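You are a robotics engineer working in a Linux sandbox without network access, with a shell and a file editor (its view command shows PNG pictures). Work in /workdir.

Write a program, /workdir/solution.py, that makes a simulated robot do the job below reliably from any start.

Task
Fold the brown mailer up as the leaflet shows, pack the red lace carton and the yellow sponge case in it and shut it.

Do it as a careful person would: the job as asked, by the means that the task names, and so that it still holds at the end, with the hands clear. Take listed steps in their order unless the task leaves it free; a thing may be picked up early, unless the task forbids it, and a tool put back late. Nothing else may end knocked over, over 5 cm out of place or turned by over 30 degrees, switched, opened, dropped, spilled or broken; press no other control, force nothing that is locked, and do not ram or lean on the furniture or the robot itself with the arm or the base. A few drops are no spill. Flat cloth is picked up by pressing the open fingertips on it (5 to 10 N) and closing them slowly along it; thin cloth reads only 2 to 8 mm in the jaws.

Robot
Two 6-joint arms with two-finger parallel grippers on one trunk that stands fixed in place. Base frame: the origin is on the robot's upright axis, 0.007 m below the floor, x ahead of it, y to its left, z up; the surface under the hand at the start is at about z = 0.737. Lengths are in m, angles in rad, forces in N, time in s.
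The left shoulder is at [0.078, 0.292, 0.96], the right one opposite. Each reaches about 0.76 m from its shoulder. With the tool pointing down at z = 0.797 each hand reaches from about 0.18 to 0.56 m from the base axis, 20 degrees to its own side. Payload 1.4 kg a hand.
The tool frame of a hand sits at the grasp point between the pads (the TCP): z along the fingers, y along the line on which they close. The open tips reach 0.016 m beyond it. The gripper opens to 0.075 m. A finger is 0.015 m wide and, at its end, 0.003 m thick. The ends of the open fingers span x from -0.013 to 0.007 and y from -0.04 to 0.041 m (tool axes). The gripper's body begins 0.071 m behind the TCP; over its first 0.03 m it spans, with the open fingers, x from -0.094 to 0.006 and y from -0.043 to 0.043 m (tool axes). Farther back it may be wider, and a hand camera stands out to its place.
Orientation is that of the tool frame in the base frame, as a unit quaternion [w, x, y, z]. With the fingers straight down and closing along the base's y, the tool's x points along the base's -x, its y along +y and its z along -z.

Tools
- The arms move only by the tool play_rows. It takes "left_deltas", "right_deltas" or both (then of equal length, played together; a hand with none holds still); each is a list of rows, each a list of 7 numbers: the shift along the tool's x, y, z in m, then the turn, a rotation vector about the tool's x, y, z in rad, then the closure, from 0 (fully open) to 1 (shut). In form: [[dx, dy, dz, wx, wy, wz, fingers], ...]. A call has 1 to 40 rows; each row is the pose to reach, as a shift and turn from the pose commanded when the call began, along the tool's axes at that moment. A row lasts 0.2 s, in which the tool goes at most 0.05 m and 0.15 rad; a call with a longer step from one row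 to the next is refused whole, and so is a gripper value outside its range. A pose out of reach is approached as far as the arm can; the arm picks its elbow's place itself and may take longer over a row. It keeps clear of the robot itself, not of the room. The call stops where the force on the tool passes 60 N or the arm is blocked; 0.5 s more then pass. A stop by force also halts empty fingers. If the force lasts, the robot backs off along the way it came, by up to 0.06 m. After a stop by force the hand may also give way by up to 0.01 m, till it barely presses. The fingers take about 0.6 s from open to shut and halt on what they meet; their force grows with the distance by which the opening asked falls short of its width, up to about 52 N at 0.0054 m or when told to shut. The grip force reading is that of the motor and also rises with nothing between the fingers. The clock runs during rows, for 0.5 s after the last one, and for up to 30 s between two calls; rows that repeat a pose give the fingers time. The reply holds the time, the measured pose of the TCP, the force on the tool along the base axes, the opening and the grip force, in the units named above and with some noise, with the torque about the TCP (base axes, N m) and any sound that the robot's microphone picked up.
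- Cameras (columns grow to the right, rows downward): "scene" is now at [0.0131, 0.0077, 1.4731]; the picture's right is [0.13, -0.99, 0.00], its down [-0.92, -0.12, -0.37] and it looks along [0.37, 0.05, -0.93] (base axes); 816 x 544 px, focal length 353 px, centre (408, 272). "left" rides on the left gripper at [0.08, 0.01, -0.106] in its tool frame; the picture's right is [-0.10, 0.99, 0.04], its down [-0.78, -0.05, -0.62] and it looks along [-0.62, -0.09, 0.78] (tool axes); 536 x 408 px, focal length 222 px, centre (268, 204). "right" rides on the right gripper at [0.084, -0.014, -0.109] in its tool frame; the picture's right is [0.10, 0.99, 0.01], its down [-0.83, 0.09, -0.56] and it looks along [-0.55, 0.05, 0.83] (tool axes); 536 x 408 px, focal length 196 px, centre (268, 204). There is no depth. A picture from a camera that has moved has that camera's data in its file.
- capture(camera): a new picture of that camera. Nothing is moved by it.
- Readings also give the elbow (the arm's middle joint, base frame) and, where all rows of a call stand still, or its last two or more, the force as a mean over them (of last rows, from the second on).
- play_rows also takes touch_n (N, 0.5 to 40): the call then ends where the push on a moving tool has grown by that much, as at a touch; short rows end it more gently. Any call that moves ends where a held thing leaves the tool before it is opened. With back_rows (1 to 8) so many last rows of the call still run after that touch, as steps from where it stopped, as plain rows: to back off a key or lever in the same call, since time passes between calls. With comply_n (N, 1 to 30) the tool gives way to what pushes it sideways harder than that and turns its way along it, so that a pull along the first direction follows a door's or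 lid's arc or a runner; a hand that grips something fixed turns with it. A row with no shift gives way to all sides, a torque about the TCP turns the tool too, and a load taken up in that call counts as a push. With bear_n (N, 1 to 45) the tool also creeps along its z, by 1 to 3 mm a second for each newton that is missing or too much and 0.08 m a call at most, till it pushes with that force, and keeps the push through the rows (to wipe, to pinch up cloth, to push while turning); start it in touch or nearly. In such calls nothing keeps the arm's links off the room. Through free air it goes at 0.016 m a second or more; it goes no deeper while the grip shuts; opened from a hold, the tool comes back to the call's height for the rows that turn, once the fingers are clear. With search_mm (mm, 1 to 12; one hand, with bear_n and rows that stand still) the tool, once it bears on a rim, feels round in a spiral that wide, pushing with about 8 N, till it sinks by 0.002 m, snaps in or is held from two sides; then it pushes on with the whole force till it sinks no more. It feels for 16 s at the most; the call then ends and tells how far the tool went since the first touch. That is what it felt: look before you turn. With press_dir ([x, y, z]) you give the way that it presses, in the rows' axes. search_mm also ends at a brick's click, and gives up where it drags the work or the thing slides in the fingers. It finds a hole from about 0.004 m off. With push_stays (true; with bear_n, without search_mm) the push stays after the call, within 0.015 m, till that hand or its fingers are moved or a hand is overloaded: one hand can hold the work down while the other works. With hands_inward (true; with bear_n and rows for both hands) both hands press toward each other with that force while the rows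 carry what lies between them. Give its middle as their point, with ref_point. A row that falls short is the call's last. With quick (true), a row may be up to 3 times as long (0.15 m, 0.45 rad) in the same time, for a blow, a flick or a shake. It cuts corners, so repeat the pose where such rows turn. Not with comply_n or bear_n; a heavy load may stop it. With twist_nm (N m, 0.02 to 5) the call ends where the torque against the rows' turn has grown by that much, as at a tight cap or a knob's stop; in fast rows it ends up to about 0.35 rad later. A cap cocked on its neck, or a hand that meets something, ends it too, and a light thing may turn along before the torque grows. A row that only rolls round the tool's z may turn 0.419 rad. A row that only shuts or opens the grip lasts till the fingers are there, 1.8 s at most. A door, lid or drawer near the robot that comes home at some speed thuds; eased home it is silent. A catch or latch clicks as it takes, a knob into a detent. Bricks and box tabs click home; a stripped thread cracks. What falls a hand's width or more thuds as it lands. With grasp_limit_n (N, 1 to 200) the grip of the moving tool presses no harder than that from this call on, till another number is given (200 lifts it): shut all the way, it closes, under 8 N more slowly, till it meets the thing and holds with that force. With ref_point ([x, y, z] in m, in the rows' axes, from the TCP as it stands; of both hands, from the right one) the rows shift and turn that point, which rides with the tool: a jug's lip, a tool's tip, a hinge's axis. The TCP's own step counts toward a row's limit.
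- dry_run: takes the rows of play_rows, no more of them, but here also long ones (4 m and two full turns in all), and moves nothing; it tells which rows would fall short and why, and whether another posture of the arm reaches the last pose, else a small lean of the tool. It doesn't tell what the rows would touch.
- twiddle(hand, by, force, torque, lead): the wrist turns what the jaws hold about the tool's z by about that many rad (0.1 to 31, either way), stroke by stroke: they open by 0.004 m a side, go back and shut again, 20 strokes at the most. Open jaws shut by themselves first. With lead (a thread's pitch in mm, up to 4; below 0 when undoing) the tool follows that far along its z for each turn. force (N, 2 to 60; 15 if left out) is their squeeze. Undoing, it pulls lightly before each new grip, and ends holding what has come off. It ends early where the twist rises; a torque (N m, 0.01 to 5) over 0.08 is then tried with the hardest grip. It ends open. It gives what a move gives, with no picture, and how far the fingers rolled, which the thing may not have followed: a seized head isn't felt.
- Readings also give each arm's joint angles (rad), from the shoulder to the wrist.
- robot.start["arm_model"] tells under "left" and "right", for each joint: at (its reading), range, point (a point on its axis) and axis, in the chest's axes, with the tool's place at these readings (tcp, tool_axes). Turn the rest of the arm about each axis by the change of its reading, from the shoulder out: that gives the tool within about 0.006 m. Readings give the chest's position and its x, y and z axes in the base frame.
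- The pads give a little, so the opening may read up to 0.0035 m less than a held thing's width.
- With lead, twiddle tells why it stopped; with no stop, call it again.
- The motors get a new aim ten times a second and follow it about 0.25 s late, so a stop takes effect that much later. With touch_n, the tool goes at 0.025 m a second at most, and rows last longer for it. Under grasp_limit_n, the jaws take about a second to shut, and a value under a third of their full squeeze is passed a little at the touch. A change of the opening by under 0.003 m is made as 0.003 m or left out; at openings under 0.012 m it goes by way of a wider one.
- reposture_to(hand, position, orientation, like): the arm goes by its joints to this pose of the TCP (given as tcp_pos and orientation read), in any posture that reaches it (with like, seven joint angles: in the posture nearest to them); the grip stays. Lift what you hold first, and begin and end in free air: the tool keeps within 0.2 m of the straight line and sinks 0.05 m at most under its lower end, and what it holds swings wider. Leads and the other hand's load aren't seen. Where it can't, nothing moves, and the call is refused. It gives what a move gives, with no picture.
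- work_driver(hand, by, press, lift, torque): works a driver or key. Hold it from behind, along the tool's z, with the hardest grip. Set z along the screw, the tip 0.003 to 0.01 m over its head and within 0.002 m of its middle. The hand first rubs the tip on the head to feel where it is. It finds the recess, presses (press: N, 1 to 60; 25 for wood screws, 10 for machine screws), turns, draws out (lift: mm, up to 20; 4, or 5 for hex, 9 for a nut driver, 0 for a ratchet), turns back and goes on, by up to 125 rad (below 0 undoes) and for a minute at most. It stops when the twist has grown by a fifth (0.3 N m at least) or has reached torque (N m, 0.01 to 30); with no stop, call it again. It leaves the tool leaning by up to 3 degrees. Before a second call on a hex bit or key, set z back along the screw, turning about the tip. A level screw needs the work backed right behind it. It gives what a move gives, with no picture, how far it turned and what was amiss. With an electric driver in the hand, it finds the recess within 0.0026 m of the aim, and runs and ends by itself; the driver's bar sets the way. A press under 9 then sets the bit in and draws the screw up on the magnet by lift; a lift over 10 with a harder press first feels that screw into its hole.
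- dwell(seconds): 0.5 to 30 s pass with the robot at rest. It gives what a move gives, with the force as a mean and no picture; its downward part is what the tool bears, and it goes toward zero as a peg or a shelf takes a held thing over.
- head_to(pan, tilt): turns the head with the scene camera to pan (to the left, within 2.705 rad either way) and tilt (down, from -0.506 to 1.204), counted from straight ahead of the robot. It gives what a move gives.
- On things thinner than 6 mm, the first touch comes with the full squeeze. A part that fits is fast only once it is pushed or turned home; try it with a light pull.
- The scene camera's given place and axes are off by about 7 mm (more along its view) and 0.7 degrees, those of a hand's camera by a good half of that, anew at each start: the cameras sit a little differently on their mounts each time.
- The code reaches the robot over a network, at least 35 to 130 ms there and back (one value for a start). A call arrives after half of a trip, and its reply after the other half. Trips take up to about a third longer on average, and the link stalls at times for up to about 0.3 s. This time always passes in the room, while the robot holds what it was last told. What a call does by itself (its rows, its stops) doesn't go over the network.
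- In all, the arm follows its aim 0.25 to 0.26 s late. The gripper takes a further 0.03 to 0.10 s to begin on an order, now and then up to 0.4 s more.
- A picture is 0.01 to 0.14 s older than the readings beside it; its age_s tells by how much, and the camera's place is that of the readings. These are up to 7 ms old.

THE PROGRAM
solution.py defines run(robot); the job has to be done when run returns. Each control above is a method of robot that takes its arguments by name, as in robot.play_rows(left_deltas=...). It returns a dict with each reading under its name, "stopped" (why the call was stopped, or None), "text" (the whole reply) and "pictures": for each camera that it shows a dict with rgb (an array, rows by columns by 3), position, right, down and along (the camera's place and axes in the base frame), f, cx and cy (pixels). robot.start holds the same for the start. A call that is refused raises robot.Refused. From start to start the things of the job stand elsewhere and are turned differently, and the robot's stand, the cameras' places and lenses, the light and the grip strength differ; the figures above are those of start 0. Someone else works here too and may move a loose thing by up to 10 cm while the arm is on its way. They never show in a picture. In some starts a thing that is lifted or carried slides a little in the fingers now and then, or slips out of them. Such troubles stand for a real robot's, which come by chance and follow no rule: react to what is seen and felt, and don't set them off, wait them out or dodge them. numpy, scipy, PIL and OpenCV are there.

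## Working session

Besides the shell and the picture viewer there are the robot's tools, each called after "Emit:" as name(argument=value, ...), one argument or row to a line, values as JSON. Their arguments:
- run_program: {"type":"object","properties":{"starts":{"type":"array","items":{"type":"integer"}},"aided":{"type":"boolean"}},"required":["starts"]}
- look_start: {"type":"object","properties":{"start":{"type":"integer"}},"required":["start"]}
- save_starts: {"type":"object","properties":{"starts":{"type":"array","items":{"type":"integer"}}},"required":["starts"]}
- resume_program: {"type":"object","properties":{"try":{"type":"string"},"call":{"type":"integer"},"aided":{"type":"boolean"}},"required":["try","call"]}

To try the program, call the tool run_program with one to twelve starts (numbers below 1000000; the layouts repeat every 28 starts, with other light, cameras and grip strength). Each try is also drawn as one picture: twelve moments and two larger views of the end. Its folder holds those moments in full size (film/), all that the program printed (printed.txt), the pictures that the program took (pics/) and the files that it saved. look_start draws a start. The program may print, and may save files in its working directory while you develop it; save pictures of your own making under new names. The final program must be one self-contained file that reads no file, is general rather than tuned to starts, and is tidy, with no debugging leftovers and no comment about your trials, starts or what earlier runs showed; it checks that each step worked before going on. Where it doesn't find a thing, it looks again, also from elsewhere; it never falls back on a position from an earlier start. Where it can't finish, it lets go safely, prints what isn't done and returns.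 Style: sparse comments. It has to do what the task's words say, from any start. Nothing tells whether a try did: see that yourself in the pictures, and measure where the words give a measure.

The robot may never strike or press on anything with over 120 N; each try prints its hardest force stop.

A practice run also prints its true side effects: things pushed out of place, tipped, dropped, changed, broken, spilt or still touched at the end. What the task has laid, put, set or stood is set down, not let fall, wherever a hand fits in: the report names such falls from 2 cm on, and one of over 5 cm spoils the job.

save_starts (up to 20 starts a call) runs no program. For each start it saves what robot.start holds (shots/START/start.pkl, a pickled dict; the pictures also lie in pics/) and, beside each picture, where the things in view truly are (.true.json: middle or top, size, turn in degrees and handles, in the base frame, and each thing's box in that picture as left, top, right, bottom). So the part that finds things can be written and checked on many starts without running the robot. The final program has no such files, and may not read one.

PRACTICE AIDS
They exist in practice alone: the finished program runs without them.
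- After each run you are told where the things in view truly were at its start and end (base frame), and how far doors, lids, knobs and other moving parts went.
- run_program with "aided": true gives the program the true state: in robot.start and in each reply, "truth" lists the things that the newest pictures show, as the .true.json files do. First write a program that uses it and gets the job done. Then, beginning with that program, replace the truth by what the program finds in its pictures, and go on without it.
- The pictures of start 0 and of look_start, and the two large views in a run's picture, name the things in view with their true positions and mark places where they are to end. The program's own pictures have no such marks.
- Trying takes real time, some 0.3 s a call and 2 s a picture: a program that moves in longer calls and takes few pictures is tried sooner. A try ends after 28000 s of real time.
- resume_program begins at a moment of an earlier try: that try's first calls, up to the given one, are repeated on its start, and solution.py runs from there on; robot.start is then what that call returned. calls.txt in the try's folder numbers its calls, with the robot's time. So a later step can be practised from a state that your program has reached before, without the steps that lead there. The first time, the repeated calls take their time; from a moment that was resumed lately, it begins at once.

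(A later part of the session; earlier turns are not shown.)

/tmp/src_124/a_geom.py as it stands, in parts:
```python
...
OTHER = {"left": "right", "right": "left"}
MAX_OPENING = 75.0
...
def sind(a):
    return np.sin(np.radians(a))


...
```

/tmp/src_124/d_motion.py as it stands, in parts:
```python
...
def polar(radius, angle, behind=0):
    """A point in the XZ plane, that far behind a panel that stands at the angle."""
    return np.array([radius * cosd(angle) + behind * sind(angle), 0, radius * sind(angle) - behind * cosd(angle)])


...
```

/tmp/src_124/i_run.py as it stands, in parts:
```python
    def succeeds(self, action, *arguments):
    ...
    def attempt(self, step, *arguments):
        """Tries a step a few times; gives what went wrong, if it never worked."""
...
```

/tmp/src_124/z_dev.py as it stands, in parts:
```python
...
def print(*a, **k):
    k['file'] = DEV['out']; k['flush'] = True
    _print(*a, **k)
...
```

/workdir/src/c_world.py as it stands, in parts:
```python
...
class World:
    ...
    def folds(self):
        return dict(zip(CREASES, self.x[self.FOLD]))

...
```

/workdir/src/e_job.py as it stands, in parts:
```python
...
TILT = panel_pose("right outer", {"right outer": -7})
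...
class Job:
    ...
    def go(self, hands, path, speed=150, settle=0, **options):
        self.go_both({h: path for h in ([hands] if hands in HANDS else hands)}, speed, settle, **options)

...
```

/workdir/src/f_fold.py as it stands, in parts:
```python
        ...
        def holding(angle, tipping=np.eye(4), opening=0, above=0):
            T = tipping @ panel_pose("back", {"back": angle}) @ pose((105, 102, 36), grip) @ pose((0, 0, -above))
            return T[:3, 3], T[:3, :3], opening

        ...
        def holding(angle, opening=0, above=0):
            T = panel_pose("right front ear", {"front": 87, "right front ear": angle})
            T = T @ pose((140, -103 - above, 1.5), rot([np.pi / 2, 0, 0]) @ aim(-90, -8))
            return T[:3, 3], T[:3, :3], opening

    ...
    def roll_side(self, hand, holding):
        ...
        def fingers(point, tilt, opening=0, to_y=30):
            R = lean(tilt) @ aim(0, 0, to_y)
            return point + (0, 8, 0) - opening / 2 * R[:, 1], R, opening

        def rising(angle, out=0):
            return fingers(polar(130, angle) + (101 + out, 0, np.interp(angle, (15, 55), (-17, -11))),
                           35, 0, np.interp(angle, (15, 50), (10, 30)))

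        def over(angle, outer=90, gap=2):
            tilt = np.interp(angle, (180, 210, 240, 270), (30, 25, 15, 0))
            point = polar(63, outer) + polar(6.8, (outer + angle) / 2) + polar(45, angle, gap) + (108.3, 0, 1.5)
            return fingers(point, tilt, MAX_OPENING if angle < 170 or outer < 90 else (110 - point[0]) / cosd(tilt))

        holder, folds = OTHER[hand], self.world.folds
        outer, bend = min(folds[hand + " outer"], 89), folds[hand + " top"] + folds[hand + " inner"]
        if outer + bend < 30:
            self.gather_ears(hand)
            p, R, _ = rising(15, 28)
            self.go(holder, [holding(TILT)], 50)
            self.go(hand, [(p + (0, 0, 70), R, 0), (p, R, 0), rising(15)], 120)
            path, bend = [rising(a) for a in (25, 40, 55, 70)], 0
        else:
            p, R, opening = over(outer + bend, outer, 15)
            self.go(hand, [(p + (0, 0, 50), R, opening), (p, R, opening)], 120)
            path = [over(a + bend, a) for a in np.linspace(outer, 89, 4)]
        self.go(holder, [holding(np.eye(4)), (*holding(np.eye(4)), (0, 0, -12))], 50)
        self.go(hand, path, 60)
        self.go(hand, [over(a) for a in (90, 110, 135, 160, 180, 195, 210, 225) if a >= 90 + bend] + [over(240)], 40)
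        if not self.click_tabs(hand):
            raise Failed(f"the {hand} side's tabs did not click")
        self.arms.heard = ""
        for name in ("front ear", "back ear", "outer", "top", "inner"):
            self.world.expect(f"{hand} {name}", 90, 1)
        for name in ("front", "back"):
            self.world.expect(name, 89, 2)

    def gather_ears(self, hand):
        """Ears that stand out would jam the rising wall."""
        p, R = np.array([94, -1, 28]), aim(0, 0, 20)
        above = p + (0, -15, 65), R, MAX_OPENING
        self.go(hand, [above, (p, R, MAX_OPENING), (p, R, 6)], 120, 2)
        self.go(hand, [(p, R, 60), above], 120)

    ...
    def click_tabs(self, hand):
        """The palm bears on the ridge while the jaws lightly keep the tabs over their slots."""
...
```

```bash
cd /workdir && cat src/d_motion.py src/e_job.py src/i_run.py src/j_main.txt
```

```text
# ---------------------------------------------------------------- moving

UPRIGHT = np.array([[0, -1, 0], [-1, 0, 0], [0, 0, -1.0]])
AHEAD = planar(0, 0, 0, -90)


def aim(spin=0, to_x=0, to_y=0):
    """Fingers down and camera at the front, spun about Z, then pointed toward X and Y (degrees)."""
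    return rot(np.radians([to_y, -to_x, 0])) @ rot([0, 0, np.radians(spin)]) @ UPRIGHT


def sided(hand, T):
    return T if hand == "right" else np.diag([-1, 1, 1, 1]) @ T @ np.diag([1, -1, 1, 1])


def lean(degrees):
    """Leans a hand outward, about Y."""
    return rot([0, np.radians(degrees), 0])


def polar(radius, angle, behind=0):
    """A point in the XZ plane, that far behind a panel that stands at the angle."""
    return np.array([radius * cosd(angle) + behind * sind(angle), 0, radius * sind(angle) - behind * cosd(angle)])


def touching(point, normal, R):
    """Where the shut fingertips have to be to touch a face at a point."""
    x, y, _ = R.T
    return point + 3.5 * x + (7.5 * abs(x @ normal) + 3 * abs(y @ normal)) * normal


def shifted(waypoint, by):
    return np.add(waypoint[0], by), *waypoint[1:]


def tcp_reading(reply, hand):
    w, x, y, z = reply[hand + "_orientation"]
    return pose(1000 * np.array(reply[hand + "_tcp_pos"]), Rotation.from_quat([x, y, z, w]).as_matrix())


class Arms:
    """Moves the true fingertips along waypoints: (position, orientation, opening)."""

    def __init__(self, robot, world):
        self.robot, self.world, self.reply = robot, world, robot.start
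        self.command = {h: tcp_reading(robot.start, h) for h in HANDS}
        self.opening = {h: min(1000 * robot.start[h + "_width"], MAX_OPENING) for h in HANDS}
        self.heard, self.slipped = "", False

    def target(self, hand):
        return self.world.true_tcp(hand, self.command[hand]) @ TIP

    def tip(self, hand):
        return self.world.true_tcp(hand, tcp_reading(self.reply, hand)) @ TIP

    def width(self, hand):
        return 1000 * self.reply[hand + "_width"]

    def force(self, hand):
        return np.array(self.reply.get(hand + "_mean force", self.reply[hand + "_contact_force"]))

    def move(self, frame, paths, speed=150, settle=0, **options):
        """Both hands pass their n-th waypoints together; speed is in mm/s."""
        tracks = {h: [(self.target(h), self.opening[h])] for h in paths}
        for i in range(max(map(len, paths.values()))):
            legs, count = {}, 1
            for h, path in paths.items():
                p, R, opening = path[min(i, len(path) - 1)]
                T, was = tracks[h][-1]
                twist = between(T, frame @ pose(p, R))
                legs[h] = T, twist, was, opening
                count = max(count, np.linalg.norm(twist[:3]) / (0.2 * speed),
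                            np.linalg.norm(twist[3:]) / 0.13, abs(opening - was) / 25)
            count = int(np.ceil(count - 0.02))
            for h, (T, twist, was, opening) in legs.items():
                tracks[h] += [(nudged(T, twist * k / count), was + (opening - was) * k / count)
                              for k in range(1, count + 1)]
        rows = {h: [(self.world.command_for(h, T @ inv(TIP)), opening)
                    for T, opening in track[1:] + track[-1:] * settle] for h, track in tracks.items()}
        while any(rows.values()):
            rows = self.play(rows, options)

    def play(self, rows, options):
        """Plays as many rows as fit in a call and gives back those that are left."""
        deltas = {}
        for h, track in rows.items():
            steps = [(inv(self.command[h]) @ T, opening) for T, opening in track[:40]]
            deltas[h + "_deltas"] = [np.r_[D[:3, 3] / 1000, rotvec(D[:3, :3]),
                                           np.clip(1 - opening / MAX_OPENING, 0, 1)].tolist()
                                     for D, opening in steps]
        self.reply = self.robot.play_rows(**deltas, **options)
        for h, track in rows.items():
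            self.command[h], self.opening[h] = track[:40][-1]
        dev_played(self, rows)  # DEV
        self.heard += "".join(re.findall(r"heard:.*", self.reply["text"]))
        stop = self.reply["stopped"]
        if not stop and "out of reach" not in self.reply["text"]:
            return {h: track[40:] for h, track in rows.items()}
        count = max(map(len, rows.values()))
        rows = {h: rows.get(h) or [(self.command[h], self.opening[h])] * count for h in HANDS}
        self.command = {h: tcp_reading(self.reply, h) for h in HANDS}
        if "left the tool" not in str(stop):
            raise Failed("a move fell short: " + str(stop or "out of reach"))
        self.slipped = True
        done = min(int(re.search(r"row (\d+)", stop)[1]), count) - 1
        return {h: [(nudged(self.command[h], between(self.command[h], track[done][0]) / 2), track[done][1])]
                + track[done:] for h, track in rows.items()}


# ---------------------------------------------------------------- the job

REST = (215, -10, 110), aim(0, 0, 15)
HIGH = (190, 20, 205), aim(90, -50), 0
SIDE_VIEW = (170, -80, 180), aim(90, -40), MAX_OPENING
EAR_VIEW = (120, 50, 97), aim(110), MAX_OPENING
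FRONT_RIM = (68, -67, 49), aim(90, -48)
PACKING_SLANT = 30
FEW_EDGES = 24
STOPPING_FORCE = 60
SQUEEZE = {"carton": 0.5, "case": 1.7}
BACK = 91
TILT = panel_pose("right outer", {"right outer": -7})


def ear_distance(hand, box):
    return np.linalg.norm(apply(box, (170 * SIDE[hand], 90, 0))[:2] - (60, -300 * SIDE[hand]))


def ear_slant(hand, box):
    """How far a hand has to point ahead to work on its back ear."""
    return np.interp(ear_distance(hand, box), (200, 380, 430, 520), (-20, 11, 14, 30))


def astride(lid, tuck, gap=0, radius=41, ahead=0):
    """The waypoint with one fingertip on the tuck and the other on the lid, or that far off it."""
    to_y = np.clip(lid - 28, ahead, 41)
    R = rot([np.radians(to_y), 0, 0]) @ aim(90, -30)
    opening = min((radius * sind(tuck) + HALF_THICKNESS * (1 - cosd(tuck)) + gap) / cosd(lid - to_y), MAX_OPENING)
    point = apply(panel_pose("tuck", {"back": BACK, "lid": lid, "tuck": tuck}), (-68, 259.2 + radius, 0))
    return point - opening / 2 * R[:, 1] - 4 * R[:, 0], R, opening


def best_grasp(hand, place, box):
    """The slant and fingertip pose with which an arm best reaches an item, clear of the stand and the mailer."""
    def merit(option):
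        slant, T = option
        margin = min(joint_margin(joints_for(hand, pose((0, 0, z)) @ T @ inv(TIP))) for z in (0, 85))
        bulk = apply(T, [(84, 0, -125), (-70, 0, -100)])
        room = bulk[:, 0].min() - 205
        if abs((inv(box) @ T)[0, 3]) > 110:
            room = min(room, abs(apply(inv(box), bulk)[:, 0]).min() - 175)
        spin = (SIDE[hand] * np.degrees(np.arctan2(T[0, 1], -T[1, 1])) + 300) % 360 - 120
        return min(margin, room / 150 + 0.15, 0.15) - abs(spin - 45) / 5000 - abs(slant - PACKING_SLANT) / 600

    return max(((slant, place @ planar(0, 0, 8, turn) @ pose(R=aim(0, 0, slant)))
                for turn in (0, 180) for slant in (PACKING_SLANT, 45, 10, -10, -30)), key=merit)


class Job:
    def __init__(self, robot):
        self.robot = robot
        self.world = World(robot.start)
        self.arms = Arms(robot, self.world)
        self.lead = self.holder = self.trouble = None
        self.failures, self.lost, self.tuck = 0, False, 52

    @property
    def near(self):
        """The hand on whose side the mailer lies."""
        return "left" if apply(self.world.box, (0, 100, 0))[1] > 0 else "right"

    def view(self, camera):
        reply = self.robot.capture(camera=camera)
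        dev_truth(reply)  # DEV
        DEV['log'].append(['pic', DEV['call'], camera, reply, self.world.x.copy(), self.world.P.copy()])  # DEV
        return View(camera, reply["pictures"][camera])

    def go(self, hands, path, speed=150, settle=0, **options):
        self.go_both({h: path for h in ([hands] if hands in HANDS else hands)}, speed, settle, **options)

    def go_both(self, paths, speed=150, settle=0, **options):
        """Waypoints are written for the right hand and may end in a force to push with."""
        box, tracks = self.world.box, {}
        for hand, path in paths.items():
            for p, R, opening, *push in path:
                T = box @ sided(hand, pose(p, R))
                if push:
                    force = box[:3, :3] @ (push[0] * np.array([SIDE[hand], 1, 1]))
                    T = nudged(T, give(hand, T, force, *push[1:]))
                tracks.setdefault(hand, []).append((T[:3, 3], T[:3, :3], opening))
        self.arms.move(np.eye(4), tracks, speed, settle, **options)

    def tip(self, hand):
        return sided(hand, inv(self.world.box) @ self.arms.tip(hand))

    def target(self, hand):
        return sided(hand, inv(self.world.box) @ self.arms.target(hand))

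    def park(self, *hands):
        self.arms.move(AHEAD, {h: [((SIDE[h] * 400, 300, 930), aim(), 0)] for h in hands}, 220)

    def straight(self, hand, p, R):
        """The waypoint that stays where it would be if the mailer lay straight."""
        turn = rot([0, 0, SIDE[hand] * np.radians(-90 - self.world.x[self.world.PLACE][3])])
        return turn @ p, turn @ R

    def leave(self, *hands):
        def way_out(hand):
            T = self.tip(hand)
            (x, y, z), R, opening = T[:3, 3], T[:3, :3], self.arms.opening[hand]
            aside = [((REST[0][0], y, z), R, opening)] if z > 115 and x < 190 else []
            rest = self.straight(hand, *REST)
            return [((x, y, max(z, 100)), R, opening), *aside, (*rest, opening), (*rest, 0)]

        self.go_both({h: way_out(h) for h in hands})

    def survey(self, expected=(), others=(), camera="scene", reach=120):
        """Finds the mailer again; folds that were worked on are as expected or like one of the others."""
        world, view = self.world, self.view(camera)
        guesses, changes = [dict(expected, **folds) for folds in [{}, *others]], {(0, 0, 0, 0)}
        world.loosen(5, 2)
        if camera == "scene":
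            for folds in (expected, world.likeliest(view, guesses)):
                change = world.search(view, reach, reach // 4, folds)[1]
                changes.add(tuple(change * (abs(change) > [8, 8, 1, 4]).any()))
        fits = [(FEW_EDGES, world.x, world.P)]
        for change in changes:
            world.x, world.P = map(np.copy, fits[0][1:])
            world.x[world.PLACE] += change
            if any(change): print('  MOVED?', np.array(change))  # DEV
            for name, angle in world.likeliest(view, guesses).items():
                world.expect(name, angle, 6)
            fits.append((world.observe(view), world.x, world.P))
        count, world.x, world.P = max(fits, key=lambda fit: fit[0])
        DEV['log'][-1] += [self.world.x.copy(), self.world.P.copy()]  # DEV
        self.lost = count == FEW_EDGES
        if self.lost:
            raise Failed("the mailer is not seen where it should be")
        return world.folds

    def measure(self, crease, expected, camera="scene", top=110):
        angles = sorted(range(0, top + 1, 10), key=lambda a: abs(a - expected))
        return self.survey({crease: expected}, [{crease: a} for a in angles], camera)[crease]

    def find_blank(self):
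        world = self.world
        self.park(*HANDS)
        for pan, tilt in ((None, None), (0, 1.1), (0.5, 1.1), (-0.5, 1.1)):
            if tilt:
                self.robot.head_to(pan=pan, tilt=tilt)
            view = self.view("scene")
            fit, change = world.search(view, 240, 72)
            if fit > 0.55:
                world.learn_hues(view, change)
                world.reset(world.PLACE, world.x[world.PLACE] + change, [30, 30, 8, 5])
                if world.observe(view) > 120:
                    world.see_table(view)
                    return
        raise Failed("the flat mailer is not in view")

    def calibrate(self):
        """Pictures of the blank from several postures tell where the hands truly are."""
        world = self.world
        frame = planar(*world.x[world.PLACE][:3], -90)
        stations = [(130, -30, 170, 0, 0, 10), (150, 0, 70, 0, 0, 0), (130, 0, 70, -75, -25, 0),
                    (130, 130, 80, 0, 0, 35), (150, 20, 90, 45, -35, 0)]
        for dx, dy, dz, spin, to_x, to_y in stations:
            self.arms.move(frame, {h: [((s * dx, dy, dz), aim(s * spin, s * to_x, to_y), 0)]
                                   for h, s in SIDE.items()}, 200, settle=2)
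            for h in HANDS:
                view = self.view(h)
                if h not in world.hues:
                    world.learn_hues(view, world.search(view, 60, 9)[1])
                world.observe(view)
        self.leave(*HANDS)
        self.lead = min(HANDS, key=lambda h: ear_distance(h, world.box))

    def succeeds(self, action, *arguments):
        try:
            action(*arguments)
            return True
        except (Failed, self.robot.Refused) as trouble:
            self.trouble = trouble
            print("RETRY", action.__name__, trouble)  # DEV
            return False

    def let_go(self, hand):
        width, T = self.arms.width(hand), self.tip(hand)
        retreat = np.clip(130 - T[0, 3], 30, 150) if T[0, 2] < -0.5 else 30
        self.release(hand, min(width + 45, MAX_OPENING) if width > 0.9 else 0, retreat)

    def look_around(self):
        self.park(*HANDS)
        self.survey(reach=240)
        self.leave(*HANDS)

    def back_off(self):
        """Lets go and takes both hands clear."""
        for _ in range(3):
            self.succeeds(self.go_both, {h: [(T[:3, 3], T[:3, :3], self.arms.opening[h])]
                                         for h in HANDS for T in [self.tip(h)]})
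            hands = sorted(HANDS, key=self.arms.width, reverse=True)
            if all([self.succeeds(action, hand) for action in (self.let_go, self.leave) for hand in hands]):
                break
        if self.lost:
            self.succeeds(self.look_around)

    def attempt(self, step, *arguments):
        """Tries a step a few times; gives what went wrong, if it never worked."""
        for self.failures in range(4):
            if self.succeeds(step, *arguments):
                return None
            trouble = self.trouble
            self.back_off()
        return trouble

    def steps(self):
        return [("find the mailer", self.find_blank),
                ("calibrate the hands", self.calibrate),
                ("fold one back ear", lambda: self.fold_back_ear(self.lead)),
                ("square the blank up", self.square_up),
                ("fold the other back ear", lambda: self.fold_back_ear(OTHER[self.lead])),
                ("raise the back wall", self.start_walls),
                ("raise the front wall", self.fold_front),
                ("turn the front ears in", self.turn_front_ears),
                ("lock one side wall", self.first_side),
                ("lock the other side wall", self.second_side),
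                *[(f"pack the {item}", self.pack, item) for item in ITEMS],
                *[(f"fold the {h} wing", self.fold_wing, h) for h in HANDS],
                ("bend the tuck", self.bend_tuck),
                ("shut the lid", self.shut_lid)]


def run(robot):
    job = Job(robot)
    steps = job.steps()
    for done, (name, *step) in enumerate(steps):
        trouble = job.attempt(*step)
        if trouble:
            print(f"Could not {name}: {trouble}.")
            print("Not done:", "; ".join(left for left, *_ in steps[done:]))
            break
    job.succeeds(job.park, *HANDS)
```

```bash
cd /workdir && cat dev/l2; cat dev/x_inj.py; cat dev/x_tmp.py | tail -3; cat dev/inj; dev/l2 142_start293 8 90
```

```text
#!/bin/bash
/workdir/dev/lg $1 "$2" $3 | grep -v '^  TRUE\|LEAN' | sed -E 's/ BOX\[([0-9.-]+),([0-9.-]+),[0-9.]+\]/ B\1,\2/; s/ t[0-9]+ \|//; s/ e\[-?[0-3],-?[0-3],-?[0-3]\]//g; s/ F\[-?[0-5],-?[0-5],-?[0-5]\]//g' | cut -c1-${4:-170}
def body(j,first=0,last=99):
    for k,(name,f,*a) in list(enumerate(j.steps()))[first:last+1]:
        print('==',k,name,'after call',DEV['call']); DEV['step']=k
        if j.attempt(f,*a): print('GAVE UP'); return
    j.park(*HANDS); j.view('scene'); print('DONE')
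def run(robot): dev_run(robot, None, body)
import sys as _sys
_play = Arms.play
INJ = dict(n={}, plan=None)
def play(self, rows, options):
    k = DEV.get('step', 0); n = INJ['n'][k] = INJ['n'].get(k, 0) + 1
    if INJ['plan'] is None:
        c = [t['centre'] for t in self.robot.start['truth'] if t['name'] == 'brown mailer'][0][:2]
        INJ['plan'] = min(PLANS.items(), key=lambda kv: np.linalg.norm(np.subtract(kv[0], c)))[1]
    if INJ['plan'].get(k, (0, 0))[0] == n:
        share = INJ['plan'][k][1]
        _play(self, {h: t[:max(1, int(min(len(t), 40) * share))] for h, t in rows.items()}, options)
        _play(self, {h: [(nudged(self.command[h], between(self.command[h], tcp_reading(self.reply, h)) * u), self.opening[h]) for u in (1/3, 2/3, 1)] for h in HANDS}, {})
        f = _sys._getframe(); names = []
        while f: names.append(f.f_code.co_name); f = f.f_back
        print('INJECT', k, n, [x for x in names[2:8] if x not in ('go', 'go_both', 'succeeds', 'attempt', 'body')])
        raise Failed('injected')
    return _play(self, rows, options)
Arms.play = play
         (0.41, -0.029): {2: (11, .5), 5: (6, .3), 6: (10, .5), 8: (24, .5)},
         (0.386, 0.013): {4: (7, .5), 5: (13, .5), 8: (12, 1), 12: (6, .3), 14: (6, .6)},
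         (0.36, -0.061): {6: (9, .7), 8: (10, .7), 9: (13, 1), 15: (9, .5)}}
#!/bin/bash
for d in /workdir/runs/$1_*; do echo "#### ${d##*/}"; grep -E '^(INJECT|RETRY|EARS|GAVE|DONE|Traceback)' $d/log.txt | grep -v injected | cut -c1-130; done
== 8 lock one side wall after call 152
  seen 32 scene 312 of 383 [384.2   5.3 733.4 -88.2] back=40 lid=-2 tuck=-1 Lwing=-3 Louter=-2 Ltop=2 Rwing=-3
  seen 33 scene 309 of 383 [384.2   5.4 733.4 -88.2] back=40 lid=-2 tuck=-2 Lwing=-4 Louter=-2 Ltop=2 Rwing=-4 Rtop=1
#155 L [-103,72,51] w40 
#156 L [-104,71,50] w2 B0.384,0.001 -88.0 0 Lbe=91
#157 L [-105,33,38] w2 B0.385,0.001 -88.0 0 back=86 Lbe=90
  seen 34 scene 282 of 363 [385.4   4.5 733.4 -87.8] lid=-1 tuck=-2 Lwing=-2 Louter=-1 Ltop=2 Rwing=-2 Rtop=1
#159 L [-105,32,37] w2 
#160 R [93,-1,28] w6 Rfe=102 Rbe=102
#161 R [93,-17,91] w75 Rfe=84 Rbe=86
#162 L [-110,33,38] w2 B0.386,0.002 -88.0 6 Louter=6
#163 l [-112,33,37] w2 | R [228,10,15] w0 B0.386,0.005 -88.0 6 Router=1
#164 L [-107,31,35] e[4,15,15] F[-1,-2,12] w2 B0.386,0.005 -88.0 0 Lbe=91 Louter=1 Router=9 Rtop=5 Rinner=4
#165 R [148,10,110] w0 Rfe=86 Router=64 Rtop=8 Rinner=7
#166 R [90,13,29] e[-3,5,5] F[2,-2,6] w34 B0.385,0.006 -89.0 0 Rfe=90 Rbe=90 Router=90 Rtop=99 Rinner=46
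#167 R [96,14,25] e[-8,4,2] w19 Router=89 Rtop=86 Rinner=79
#168 L [-108,32,37] w2 | R [95,14,26] w19 B0.385,0.006 -88.0 0 Rtop=85 Rinner=81
INJECT 8 12 ['squeeze_side', 'click_tabs', 'roll_side', 'first_side']
#169 R [91,4,51] e[-4,5,0] w64 B0.384,0.005 -89.0 0 Lbe=92 Rfe=88 Rbe=89 Router=81 Rtop=68 Rinner=52
#170 R [215,-18,111] w0 front=86 Router=50 Rtop=54 Rinner=42
#171 L [-106,72,51] F[-4,-7,1] w2 B0.387,0.001 -88.0 3 back=42 Lbe=90 Rfe=84 Rbe=86
RETRY first_side injected
#172 L [-106,72,50] w2 | R [216,-18,111] w0 B0.387,0.001 -88.0 3 
#173 L [-108,68,79] w47 B0.387,0.001 -88.0 0 Lbe=86
#174 R [216,-26,139] w0 
#175 L [-215,-2,108] w0 
#176 R [217,-20,109] w0 
  MOVED? [12  4  0  3]
  seen 35 scene 238 of 383 [388.3   4.5 733.4 -87.3] back=43 lid=-2 tuck=-2 Lwing=-3 Louter=-1 Ltop=2 Rwing=-3 Rtop=1
  seen 36 scene 239 of 383 [388.3   4.5 733.4 -87.3] back=42 lid=-1 tuck=-2 Lwing=-3 Louter=-1 Ltop=2 Rwing=-2 Rtop=1
  seen 37 scene 336 of 407 [388.1   4.5 733.4 -87.4] back=42 lid=-1 tuck=-2 Lwing=-3 Ltop=2 Rwing=-3 Router=51 Rtop=52 Rinner=44
  seen 38 scene 337 of 407 [388.1   4.5 733.3 -87.4] back=42 lid=-1 tuck=-3 Lwing=-3 Ltop=2 Rwing=-3 Router=50 Rtop=53 Rinner=43
#180 L [-104,70,52] w40 
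#181 L [-104,70,51] w2 B0.388,0.0 -87.0 0 Lbe=90
#182 L [-104,32,39] F[-1,-2,6] w2 B0.389,-0.001 -87.0 0 back=87 Lbe=89
  seen 39 scene 306 of 379 [389.1   2.5 733.3 -86.6] tuck=-2 Lwing=-3 Ltop=2 Rwing=-2 Router=50 Rtop=54 Rinner=42
#184 L [-105,33,39] w2 
#185 R [153,8,78] w75 
#186 L [-105,32,37] e[6,15,15] F[-1,-6,12] w2 Lbe=90
#187 R [94,8,49] w75 Rfe=86 Router=61
#188 R [103,6,29] e[9,-2,5] F[11,-20,36] w59 B0.389,0.0 -87.0 0 Rfe=96 Router=62 Rtop=9 Rinner=109
#189 R [100,10,32] e[-4,0,9] F[-2,-10,27] w59 Rfe=117 Rbe=88 Router=74
#190 R [100,10,32] e[-5,0,9] F[-3,-11,25] w59 
#191 R [101,9,27] e[-3,-1,9] F[-3,-15,33] w59 Rfe=113
#192 R [101,9,27] e[-4,-1,9] F[-2,-16,33] w59 Rfe=109
#193 l [-106,35,39] e[5,18,17] w2 | R [97,11,32] e[-7,1,17] F[5,-10,16] w59 B0.391,0.001 -87.0 0 Rfe=114 Router=76 stopped in row 7 (right hand): the force on the tool pa
#194 l [-106,34,39] w2 | R [99,-5,49] e[3,-1,-8] w75 B0.39,0.001 -88.0 0 Rfe=89 Rbe=87 Router=64 Rtop=24 Rinner=65
#195 R [213,-24,105] e[-1,-1,-5] w0 front=91 Rfe=87 Router=39 Rtop=22 Rinner=55
#196 L [-104,71,51] w2 B0.39,0.001 -88.0 1 back=42 Rbe=86
RETRY first_side a move fell short: stopped in row 7 (right hand): the force on the tool passed its limit at 60 N (the readings are from after the stop); the commanded po
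#197 L [-104,71,51] w2 | R [212,-25,101] e[-1,-1,-4] w0 
#198 L [-103,67,78] e[1,-2,-4] w47 B0.39,0.001 -88.0 0 Lbe=86
#199 R [213,-33,124] e[1,-1,-7] w0 
#200 L [-213,3,110] w0 
#201 R [216,-24,104] e[2,-1,-6] w0 
  seen 40 scene 285 of 409 [391.1  -0.4 733.4 -86.1] back=43 lid=-1 tuck=-2 Lwing=-3 Louter=2 Ltop=2 Rwing=-2 Router=44 Rtop=51 Rinner=44
  seen 41 scene 307 of 401 [390.9   2.6 733.4 -86.8] back=43 lid=-1 tuck=-2 Lwing=-3 Ltop=2 Rwing=-3 Router=39 Rtop=38 Rinner=39
  seen 42 scene 304 of 400 [390.9   3.1 733.4 -86.9] back=44 lid=-2 tuck=-2 Lwing=-4 Ltop=2 Rwing=-4 Router=38 Rtop=39 Rinner=39
#205 L [-105,64,50] e[0,-4,-1] w40 
#206 L [-105,63,49] e[0,-5,-2] w2 B0.391,0.0 -88.0 0 Lbe=90
#207 L [-105,30,37] w2 B0.392,0.001 -87.0 2 back=84
  seen 43 scene 289 of 382 [392.2   3.4 733.4 -86.5] tuck=-2 Lwing=-2 Ltop=1 Rwing=-2 Router=37 Rtop=38 Rinner=41
#209 L [-104,29,35] w2 B0.392,0.0 -87.0 1 back=86
#210 R [190,8,68] e[3,0,-6] w75 
#211 L [-106,27,31] e[6,11,10] F[0,-3,10] w2 B0.39,0.0 -87.0 0 back=87
#212 R [98,6,55] e[4,-2,-8] w75 Rfe=88 Router=61 Rtop=33 Rinner=65
#213 l [-112,31,30] e[0,15,9] w2 | R [85,9,32] e[-9,1,8] F[18,-13,35] w56 B0.395,0.011 -87.0 0 back=88 Lbe=92 Rbe=123 Router=69 Rtop=-4 Rinner=120
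#214 l [-115,29,28] e[-4,13,7] w2 | R [83,17,31] e[-21,7,8] F[-5,-9,24] w58 B0.397,0.016 -86.0 0 back=92 Rfe=89 Rbe=133 Router=75 Rtop=2 Rinner=113
#215 R [84,18,31] e[-21,8,8] F[-4,-10,24] w58 B0.397,0.015 -86.0 0 Rbe=132
#216 R [84,17,26] e[-20,7,8] F[-2,-13,30] w58 
#217 R [84,17,27] e[-21,7,9] F[-3,-13,27] w58 Rbe=130 Rtop=3
#218 l [-118,31,29] e[-6,15,8] w2 | R [79,19,30] e[-25,9,15] F[3,-6,13] w58 B0.399,0.016 -85.0 0 Rbe=97 Rtop=6 stopped in row 6 (right hand): the force on the tool passed
#219 l [-116,30,29] w2 | R [85,1,49] e[5,-3,-7] w75 B0.397,0.014 -87.0 0 Lbe=93 Rbe=89 Router=65 Rtop=18 Rinner=68
#220 R [215,-26,106] e[1,-3,-4] w0 B0.397,0.013 -87.0 0 Router=47
#221 L [-102,66,50] w2 B0.398,-0.001 -88.0 0 back=46 Lbe=90 Rfe=87 Rbe=86
RETRY first_side a move fell short: stopped in row 6 (right hand): the force on the tool passed its limit at 63 N (the readings are from after the stop); the commanded po
#222 L [-99,66,49] w2 | R [217,-28,102] e[1,-2,-4] w0 B0.398,-0.002 -89.0 0 
#223 L [-96,61,76] F[4,8,-1] w47 B0.397,-0.004 -89.0 0 Lbe=86
#224 R [217,-39,126] e[2,-4,-5] w0 
```

```bash
cd /workdir && cat src/z_dev.py | cut -c1-200; cat dev/x_res.py dev/build.sh; ls runs/142_start293 | head -20; sed -n '205,222p' runs/142_start293/calls.txt | cut -c1-150
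```

```text
import pickle, time, os
np.set_printoptions(precision=1, suppress=True, linewidth=200)
DEV = dict(n=0, log=[], verbose=True, call=0, out=None)
_print = print
def print(*a, **k):
    k['file'] = DEV['out']; k['flush'] = True
    _print(*a, **k)
class Counted:
    def __init__(s, r): s.r = r; s.start = r.start; s.Refused = r.Refused
    def __getattr__(s, n):
        def f(**k):
            out = getattr(s.r, n)(**k); DEV['call'] += 1
            return out
        return f
def dev_played(arms, rows):
    r = arms.reply
    DEV['log'].append(('play', DEV['call'], {k: v for k, v in r.items() if k != 'pictures'}, dict(arms.command), dict(arms.opening), arms.world.x.copy(), arms.world.P.copy()))
    extra = [l for l in r['text'].split('\n') if not l.startswith(('left_', 'right_', 'left joints', 'right joints', 'chest', 'head', 'time_s', 'stops so far'))]
    B = inv(arms.world.box)
    s = '#%d t%.0f' % (DEV['call'], r['time_s'])
    for h in HANDS:
        p = (B @ arms.tip(h))[:3, 3]; e = p - (B @ arms.target(h))[:3, 3]
        if h in rows or np.linalg.norm(e - DEV.get('e' + h, e)) > 1.5:
            DEV['e' + h] = e
            s += ' | %s %s e%s F%s w%.0f' % (h[0].upper() if h in rows else h[0], p.round(0).astype(int).tolist(), e.round(0).astype(int).tolist(), (B[:3, :3] @ r[h + '_contact_force']).round(0).astyp
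    f = dev_names(r.get('truth', [])); was = DEV.setdefault('f', {})
    ch = {k: f[k] for k in CREASES if k in f and abs(f[k] - was.get(k, 0)) > 0.9}; was.update(ch)
    for t in r.get('truth', []):
        if t['name'] == 'brown mailer':
            m = (t['centre'], t['yaw'], t['tilt'])
            if m != DEV.get('m'): s += ' BOX%s %s %s' % m
            DEV['m'] = m
    if DEV['verbose'] or extra: print(s.replace(', ', ','), dev_short(ch), *extra)
def dev_names(truth):
    return {t['name'].replace('brown mailer ', '').replace(' wall', '').replace('lid wing', 'wing').replace(' flap', ''): t['now'] for t in truth if 'now' in t}
def dev_draw(world, view, im=None, k=1):
    im = view.rgb.copy() if im is None else im
    C = world.camera(view)[0]
    poses = world.box @ panel_poses(world.folds)
    pts = np.einsum('nij,nj->ni', poses[EDGE_PANEL, :3, :3], EDGE_POINT) + poses[EDGE_PANEL, :3, 3]
    vis = first_hit(poses, C[:3, 3], pts)[0] > np.linalg.norm(pts - C[:3, 3], axis=1) - 4
    uv = view.project(C, pts[vis])
    for u in uv[view.shows(uv)]: cv2.circle(im, tuple(np.round((u + .5) * k - .5).astype(int)), 0 if k == 1 else 1, (0, 255, 255), -1)
    return im
def dev_seen(world, view, uv, agree):
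    DEV['n'] += 1
    im = dev_draw(world, view)
    for u, a in zip(uv, agree): cv2.circle(im, tuple(np.round(u).astype(int)), 1, (255, 0, 255) if a else (255, 0, 0), -1)
    cv2.imwrite('seen_%02d.jpg' % DEV['n'], im[..., ::-1])
    print('  seen', DEV['n'], view.camera, agree.sum(), 'of', len(uv), world.x[world.PLACE], dev_short({k: v for k, v in world.folds.items() if abs(v) > 1}))
def dev_short(f):
    return ' '.join('%s=%.0f' % (k.replace('left ', 'L').replace('right ', 'R').replace('front ear', 'fe').replace('back ear', 'be'), v) for k, v in f.items())
def dev_truth(r):
    if 'truth' not in r: return
    f = {}
    for t in r['truth']:
        n = t['name'].replace('brown mailer ', '').replace(' wall', '').replace('lid wing', 'wing').replace(' flap', '')
        if 'now' in t: f[n] = t['now']
        if n == 'brown mailer': print('  TRUE', t['centre'], t['yaw'], 'tilt', t['tilt'], end=' ')
    print(dev_short({k: f[k] for k in CREASES if k in f and abs(f[k]) > 0.6})); DEV.setdefault('f', {}).update(f)
    return f
def dev_run(robot, resume, body):
    DEV['out'] = open('log.txt', 'w')
    robot = Counted(robot)
    if resume:
        run, call = resume; DEV['call'] = call
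        log = pickle.load(open('/workdir/runs/%s/log.pkl' % run, 'rb'))
        if run.startswith('006'): log = log[:1] + [(e[0], e[1] - 1, *e[2:]) for e in log[1:]]
        robot.start = log[0][3]
    job = Job(robot)
    if resume:
        job.world.mount, job.world.hues = log[0][1:3]
        e = [e for e in log if e[0] == 'play' and e[1] <= call][-1]
        job.arms.command, job.arms.opening, job.arms.reply = dict(e[3]), dict(e[4]), e[2]
        if e[2]['stopped'] or run.startswith('048'): job.arms.command = {h: tcp_reading(e[2], h) for h in HANDS}
        for e in log[1:]:
            if e[1] <= call and e[0] == 'play': DEV.setdefault('f', {}).update(dev_names(e[2].get('truth', [])))
        e = [e for e in log[1:] if e[1] <= call][-1]
        job.world.x, job.world.P = e[-2].copy(), e[-1].copy()
    DEV['log'].append(('head', job.world.mount, job.world.hues, robot.start))
    if resume: DEV['log'] += [e for e in log[1:] if e[1] <= call and e[0] == 'play']
    try:
        body(job)
    except Exception:
        import traceback; print(''.join(l for l in traceback.format_exc().splitlines(True) if not l.strip().startswith(('~', '^'))))
    pickle.dump(DEV['log'], open('log.pkl', 'wb'))
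def dev_tr(j, cam='scene'):
    v = j.view(cam); return v
def dev_f(j, cam):
    j.view(cam)
    r = DEV['log'][-1][3]
    return {t['name'].replace('brown mailer ', '').replace(' wall', '').replace('lid wing', 'wing').replace(' flap', ''): t['now'] for t in r['truth'] if 'now' in t}
def dev_dry(robot, deltas):
    r = robot.dry_run(**deltas)
    if r['text'] not in DEV.setdefault('dry', set()): print('DRY', {k: v for k, v in r.items() if k != 'truth'})
    DEV['dry'].add(r['text'])
def dev_look(j, h):
    a = j.tip(h); j.look(h); b = j.tip(h)
    print('   tip moved', between(a, b)[:3], np.degrees(between(a, b)[3:]), 'play', j.world.x[j.world.PLAY][:3], np.degrees(j.world.x[j.world.PLAY][3:]))
def dev_sync(j):
    """believe the true folds, then look"""
    j.view('scene'); f = dict(DEV['f'])
    for k in CREASES: j.world.expect(k, f.get(k, 0), 0.5)
    j.world.loosen(4, 1.5); j.look('scene')
def body(j,first=0,last=99):
    for k,(name,f,*a) in list(enumerate(j.steps()))[first:last+1]:
        print('==',k,name,'after call',DEV['call']); DEV['step']=k
        if j.attempt(f,*a): print('GAVE UP'); return
    j.park(*HANDS); j.view('scene'); print('DONE')
def run(robot):
    import glob
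    t=robot.start['time_s']
    for r,c in RES:
        e=[e for e in pickle.load(open('/workdir/runs/%s/log.pkl'%r,'rb')) if e[0]=='play' and e[1]<=c][-1]
        if np.allclose(e[2]['left_tcp_pos']+e[2]['right_tcp_pos'],robot.start['left_tcp_pos']+robot.start['right_tcp_pos'],atol=0.002): break
    else: raise SystemExit('no match')
    def b(j):
        for k,v in SET.get(r,{}).items(): setattr(j,k,v)
        body(j,*STEPS)
    dev_run(robot,(r,c),b)
#!/bin/bash
# usage: build.sh exp.py
cd /workdir && cat src/a_geom.py src/b_model.py src/c_world.py src/d_motion.py src/e_job.py src/[f-y]_*.py src/z_dev.py dev/$1 > solution.py && python3 -m py_compile solution.py
calls.txt
film
film.png
log.pkl
log.txt
pics
printed.txt
seen_01.jpg
seen_02.jpg
seen_03.jpg
seen_04.jpg
seen_05.jpg
seen_06.jpg
seen_07.jpg
seen_08.jpg
seen_09.jpg
seen_10.jpg
seen_11.jpg
seen_12.jpg
seen_13.jpg
205 451.8 s play_rows
206 453.4 s play_rows
207 459.0 s play_rows
208 459.1 s capture
209 460.2 s play_rows
210 462.4 s play_rows
211 463.8 s play_rows
212 466.6 s play_rows
213 468.8 s play_rows
214 470.7 s play_rows
215 471.9 s play_rows
216 474.5 s play_rows
217 475.6 s play_rows
218 477.2 s play_rows
219 479.4 s play_rows
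220 482.6 s play_rows
221 485.2 s play_rows
222 485.9 s play_rows
```

```bash
cd /workdir && dev/l2 142_start295 8 200 | grep -A22 INJECT | cut -c1-150 | head -80
```

```text
INJECT 8 10 ['roll_side', 'first_side']
#155 L [-202,-4,106] w0 B0.392,-0.051 -89.0 0 Louter=10 Ltop=5 Linner=0 Rbe=93
#156 L [-215,-9,111] w0 
#157 R [105,72,51] F[2,-7,0] w2 B0.391,-0.046 -89.0 5 back=41 Rbe=91
RETRY first_side injected
#158 L [-215,-9,111] w0 | R [105,72,51] w2 B0.391,-0.046 -89.0 5 
#159 R [105,70,79] w47 B0.39,-0.046 -89.0 0 Rbe=85
#160 L [-215,-17,140] w0 
#161 R [215,-9,108] w0 
#162 L [-214,-9,112] w0 
  seen 34 scene 306 of 381 [386.4 -42.9 738.  -89.4] back=43 lid=-2 tuck=-1 Lwing=-3 Louter=4 Rwing=-3
  seen 35 scene 314 of 381 [385.9 -44.1 738.  -89. ] back=43 lid=-2 tuck=-1 Lwing=-3 Louter=10 Ltop=1 Rwing=-3
  seen 36 scene 312 of 381 [385.9 -44.2 738.  -89. ] back=43 lid=-2 tuck=-1 Lwing=-4 Louter=10 Ltop=2 Linner=1 Rwing=-3
#166 R [106,69,54] w40 
#167 R [106,69,53] w2 Rbe=90
#168 R [104,34,40] w2 B0.393,-0.046 -88.0 0 back=86
  seen 37 scene 267 of 364 [388.8 -44.5 738.  -88.1] lid=-2 tuck=-1 Lwing=-2 Louter=10 Ltop=2 Rwing=-2
#170 R [104,33,39] w2 B0.395,-0.045 -87.0 0 
#171 L [-93,-1,29] w6 Lfe=101 Lbe=101
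#172 L [-94,-17,93] w75 Lfe=85 Lbe=86
#173 R [110,34,40] w2 B0.398,-0.047 -89.0 6 Rbe=89 Router=6
#174 L [-225,7,17] w0 B0.398,-0.047 -89.0 5 
#175 R [104,33,37] e[-6,19,16] F[2,-6,15] w2 B0.399,-0.046 -88.0 0 Louter=16 Ltop=6 Rbe=91 Router=1
--
INJECT 9 13 ['click_tabs', 'roll_side', 'second_side']
RETRY second_side injected
#218 L [-106,9,25] w9 | R [105,18,23] w12 
#219 R [104,-6,39] e[-1,-1,-4] w57 Rinner=109
#220 L [-107,-8,50] w54 Ltop=91
#221 R [215,-21,106] e[1,-1,-4] w0 
#222 L [-215,-1,111] w0 
  seen 39 scene 388 of 410 [396.7 -44.5 737.9 -87.1] Lwing=-1 Rwing=-1 Rtop=13 Rinner=15
#224 L [-104,7,26] w9 B0.402,-0.049 -87.0 0 Linner=90
#225 R [134,6,95] e[1,-2,-4] w75 
#226 L [-104,7,24] e[7,11,9] F[0,-1,12] w9 
#227 R [121,6,90] w75 
#228 R [95,7,21] w34 Router=88 Rinner=83
#229 l [-104,8,26] e[7,12,10] w9 | R [107,8,19] e[3,-2,-4] w11 B0.402,-0.048 -87.0 0 Router=90 Rtop=72 Rinner=108 stopped in row 7 (right hand): the h
#230 L [-105,6,24] e[6,11,8] F[-4,-7,16] w9 | R [106,9,22] w10 B0.402,-0.048 -87.0 1 Rtop=73 Rinner=106
#231 R [106,8,22] w8 Louter=90 Rtop=74
#232 R [106,28,31] w12 B0.402,-0.048 -87.0 0 Rinner=104
#233 R [104,29,27] w16 B0.402,-0.048 -87.0 0 
#234 R [106,29,27] w9 Rtop=77
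#235 R [107,27,24] e[-5,19,19] F[1,-4,15] w9 
#236 R [108,27,22] e[-7,27,26] F[3,-11,25] w9 Rtop=78 Rinner=102
#237 R [109,26,22] e[-8,29,27] F[4,-12,24] w9 
#238 R [107,24,16] e[-10,28,25] F[1,-1,19] w12 Rtop=92 Rinner=88 heard: click, click
```

```bash
cd /workdir && python3 - <<'E'
import re
p='src/f_fold.py'; s=open(p).read()
old=s[s.index("        def over(angle, outer=90, gap=2):"):s.index("        holder, folds = OTHER[hand], self.world.folds")]
new='''        def over(angle, outer=90, gap=0):
            """One finger lies on the inner wall; once that is level, the other closes on the outer wall."""
            tilt = np.interp(angle, (180, 210, 240, 270), (30, 25, 15, 0))
            point = polar(63, outer) + polar(6.8, (outer + angle) / 2) + polar(45, angle, 2 + gap) + (108.3, 0, 1.5)
            span = (point - (110, 0, 0)) @ polar(1, outer + 90) / sind(outer + tilt) + gap
            return fingers(point, tilt, MAX_OPENING if angle < 170 else min(span, MAX_OPENING))

'''
s=s.replace(old,new)
old=s[s.index("        outer, bend = min(folds[hand + \" outer\"], 89)"):s.index("        if not self.click_tabs(hand):")]
new='''        outer, bend = min(folds[hand + " outer"], 90), folds[hand + " top"] + folds[hand + " inner"]
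        if outer + bend < 30:
            self.gather_ears(hand)
            p, R, _ = rising(15, 28)
            self.go(holder, [holding(TILT)], 50)
            self.go(hand, [(p + (0, 0, 70), R, 0), (p, R, 0), rising(15)], 120)
            path, reached = [rising(a) for a in (25, 40, 55, 70)], 90
        else:
            p, R, opening = over(outer + bend, outer, 13)
            self.go(hand, [(p + (0, 0, 50), R, opening), (p, R, opening)], 120)
            reached, share = max(outer + bend, 175), np.interp(bend, (30, 90), (0.6, 0.3))
            path = [over(outer + bend + a, min(outer + share * a, 90)) for a in np.linspace(0, reached - outer - bend, 7)]
        self.go(holder, [holding(np.eye(4)), (*holding(np.eye(4)), (0, 0, -12))], 50)
        self.go(hand, path, 60)
        self.go(hand, [over(a) for a in (90, 110, 135, 160, 180, 195, 210, 225) if a >= reached] + [over(240)], 40)
'''
s=s.replace(old,new)
open(p,'w').write(s)
E
(cat dev/x_res.py; echo "RES=[('142_start293',176)]; SET={'142_start293':dict(holder='left',lead='left')}; STEPS=(8,8)") > dev/x_r.py
python3 - <<'E'
s=open('/workdir/dev/x_r.py').read()
s=s.replace("        if j.attempt(f,*a): print('GAVE UP'); return","        j.failures=1\n        if not j.succeeds(f,*a): print('GAVE UP'); return")
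open('/workdir/dev/x_r.py','w').write(s)
E
dev/build.sh x_r.py && echo ok
```

```text
ok
```

Emit:
resume_program(
  try="142_start293",
  call=176,
  aided=true,
)

```text
start 293: the program ran to its end; ended at 464 s after 34 calls; force stops 0; side effects: none; picture: runs/143_start293/film.png
truly, at the start (base frame, m): brown mailer middle [0.386, 0.013, 0.733], turned -95.0 degrees; red lace carton middle [0.41, 0.41, 0.741], turned 165.0 degrees; brown mailer inside top [0.39, 0.013, 0.735], turned -95.0 degrees; yellow sponge case middle [0.406, -0.316, 0.741], turned -24.0 degrees; brown mailer left front ear middle [0.302, 0.156, 0.733], turned to -0.0 degrees (shut 90.0, open 0.0); brown mailer left outer wall middle [0.399, 0.152, 0.733], turned to 0.0 degrees (shut 90.0, open 0.0); brown mailer right front ear middle [0.278, -0.113, 0.733], turned to -0.0 degrees (shut 90.0, open 0.0); brown mailer left wall top middle [0.402, 0.187, 0.733], turned to 0.0 degrees (shut 90.0, open 0.0); brown mailer left inner wall middle [0.405, 0.221, 0.733], turned to 0.0 degrees (shut 90.0, open 0.0); brown mailer front wall middle [0.289, 0.022, 0.733], turned to 0.0 degrees (shut 90.0, open 0.0); brown mailer right outer wall middle [0.374, -0.126, 0.733], turned to 0.0 degrees (shut 90.0, open 0.0); brown mailer right wall top middle [0.371, -0.161, 0.733], turned to 0.0 degrees (shut 90.0, open 0.0); brown mailer right inner wall middle [0.368, -0.195, 0.733], turned to 0.0 degrees (shut 90.0, open 0.0); brown mailer left back ear middle [0.495, 0.139, 0.733], turned to 0.0 degrees (shut 90.0, open 0.0); brown mailer back wall middle [0.484, 0.004, 0.733], turned to -0.0 degrees (shut 90.0, open 0.0); brown mailer right back ear middle [0.471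, -0.13, 0.733], turned to 0.0 degrees (shut 90.0, open 0.0)
truly, at the end (base frame, m): brown mailer middle [0.394, 0.0, 0.733], turned -85.0 degrees; red lace carton middle [0.41, 0.41, 0.741], turned 165.0 degrees; brown mailer inside top [0.398, 0.0, 0.735], turned -85.0 degrees; yellow sponge case middle [0.406, -0.316, 0.741], turned -24.0 degrees; brown mailer left inner wall middle [0.377, 0.208, 0.734], turned to -0.1 degrees (shut 90.0, open 0.0); brown mailer left wall top middle [0.38, 0.174, 0.734], turned to 0.1 degrees (shut 90.0, open 0.0); brown mailer left lid wing middle [0.457, 0.125, 0.863], turned to 0.2 degrees (shut 90.0, open 0.0); brown mailer left outer wall middle [0.383, 0.139, 0.733], turned to 0.3 degrees (shut 90.0, open 0.0); brown mailer left front ear middle [0.347, 0.104, 0.765], turned to 84.7 degrees (shut 90.0, open 0.0); brown mailer right lid wing middle [0.476, -0.115, 0.863], turned to 0.0 degrees (shut 90.0, open 0.0); brown mailer right wall top middle [0.402, -0.105, 0.796], turned to 92.6 degrees (shut 90.0, open 0.0); brown mailer right front ear middle [0.364, -0.108, 0.765], turned to 89.6 degrees (shut 90.0, open 0.0); brown mailer left back ear middle [0.423, 0.109, 0.765], turned to 85.6 degrees (shut 90.0, open 0.0); brown mailer right outer wall middle [0.402, -0.109, 0.765], turned to 89.6 degrees (shut 90.0, open 0.0); brown mailer right inner wall middle [0.402, -0.102, 0.765], turned to 86.8 degrees (shut 90.0, open 0.0); brown mailer right back ear middle [0.44, -0.102, 0.765], turned to 89.6 degrees (shut 90.0, open 0.0)
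truly, parts that move: brown mailer left front ear turns from 90 (shut) to 0 (open) degrees: -0 at the start, -46.4 to 148 on the way, 84.7 at the end; brown mailer left outer wall turns from 90 (shut) to 0 (open) degrees: 0 at the start, 0 to 6.1 on the way, 0.3 at the end; brown mailer right front ear turns from 90 (shut) to 0 (open) degrees: -0 at the start, -46.4 to 147 on the way, 89.6 at the end; brown mailer left wall top turns from 90 (shut) to 0 (open) degrees: 0 at the start, -0.4 to 0.1 on the way, 0.1 at the end; brown mailer left inner wall turns from 90 (shut) to 0 (open) degrees: 0 at the start, -0.3 to 0 on the way, -0.1 at the end; brown mailer front wall turns from 90 (shut) to 0 (open) degrees: 0 at the start, 0 to 151.4 on the way, 86.4 at the end; brown mailer right outer wall turns from 90 (shut) to 0 (open) degrees: 0 at the start, -0.2 to 90.4 on the way, 89.6 at the end; brown mailer right wall top turns from 90 (shut) to 0 (open) degrees: 0 at the start, 0 to 99 on the way, 92.6 at the end
```

```bash
cd /workdir && dev/l2 143_start293 8 50 | cut -c1-140
```

```text
== 8 lock one side wall after call 176
  MOVED? [12  4  0  3]
  seen 1 scene 241 of 382 [388.4   4.6 733.4 -87.3] back=43 lid=-2 tuck=-2 Lwing=-3 Louter=-1 Ltop=2 Rwing=-3 Rtop=1
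  seen 2 scene 242 of 383 [388.3   4.6 733.4 -87.4] back=42 lid=-1 tuck=-2 Lwing=-3 Louter=-1 Ltop=2 Rwing=-2 Rtop=1
  seen 3 scene 339 of 407 [388.1   4.6 733.4 -87.4] back=42 lid=-1 tuck=-2 Lwing=-3 Ltop=2 Rwing=-3 Router=50 Rtop=52 Rinner=44
  seen 4 scene 338 of 407 [388.1   4.4 733.3 -87.3] back=42 lid=-1 tuck=-3 Lwing=-4 Ltop=2 Rwing=-3 Router=50 Rtop=53 Rinner=43
#180 L [-104,70,52] w40 B0.387,0.001 -88.0 0 
#181 L [-104,69,51] w2 B0.388,0.001 -88.0 0 Lbe=91
#182 L [-105,32,38] w2 B0.389,0.001 -87.0 0 back=86 Lbe=90
  seen 5 scene 305 of 379 [388.9   4.  733.3 -86.7] tuck=-3 Lwing=-2 Ltop=2 Rwing=-2 Router=50 Rtop=53 Rinner=42
#184 L [-105,33,38] w2 
#185 R [153,8,77] w75 
#186 L [-105,31,36] e[7,14,14] F[2,0,8] w2 back=87
#187 R [115,8,56] w50 Rfe=85 Router=59 Rtop=65 Rinner=49
#188 R [94,12,26] e[0,4,2] w34 Rfe=90 Rbe=90 Router=90 Rtop=86 Rinner=63
#189 R [102,12,23] w14 Rtop=72 Rinner=100
#190 R [105,13,23] w9 B0.389,0.001 -87.0 0 Rtop=70 Rinner=110
#191 R [105,23,26] e[0,-6,-6] w13 B0.394,-0.001 -85.0 0 Lbe=88 Rinner=106
#192 R [104,28,26] w17 
#193 R [106,28,26] w12 
#194 R [107,27,23] e[-7,18,17] F[1,-7,15] w12 B0.394,-0.001 -85.0 0 Rinner=107
#195 R [108,27,21] e[-10,25,23] F[1,-7,20] w12 
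#196 R [108,26,19] e[-12,29,27] F[3,-10,26] w12 
#197 R [109,26,18] e[-12,31,27] F[0,-5,27] w12 
#198 R [105,28,24] w16 B0.393,-0.001 -85.0 0 Rtop=72 Rinner=101
#199 R [106,28,24] w14 Rtop=71 Rinner=103
#200 R [109,24,16] e[-12,30,27] F[1,-14,28] w13 Rtop=69 Rinner=106
#201 R [109,24,14] e[-14,33,28] F[3,-14,30] w13 
#202 R [109,24,14] e[-14,34,29] F[4,-15,33] w13 
#203 R [109,24,14] e[-14,34,29] F[1,-5,26] w13 Rtop=92 Rinner=88 heard: click, click
#204 R [109,23,11] e[-16,36,30] F[0,-6,27] w16 
#205 R [111,21,8] e[-18,43,36] F[0,-15,46] w16 
#206 R [105,7,26] w22 Rinner=87
#207 L [-105,32,38] w40 B0.394,0.0 -85.0 0 Lbe=86
#208 L [-215,2,112] w0 | R [212,-22,109] w0 
#209 L [-400,-66,197] w0 | R [398,-112,198] w0 
DONE
```

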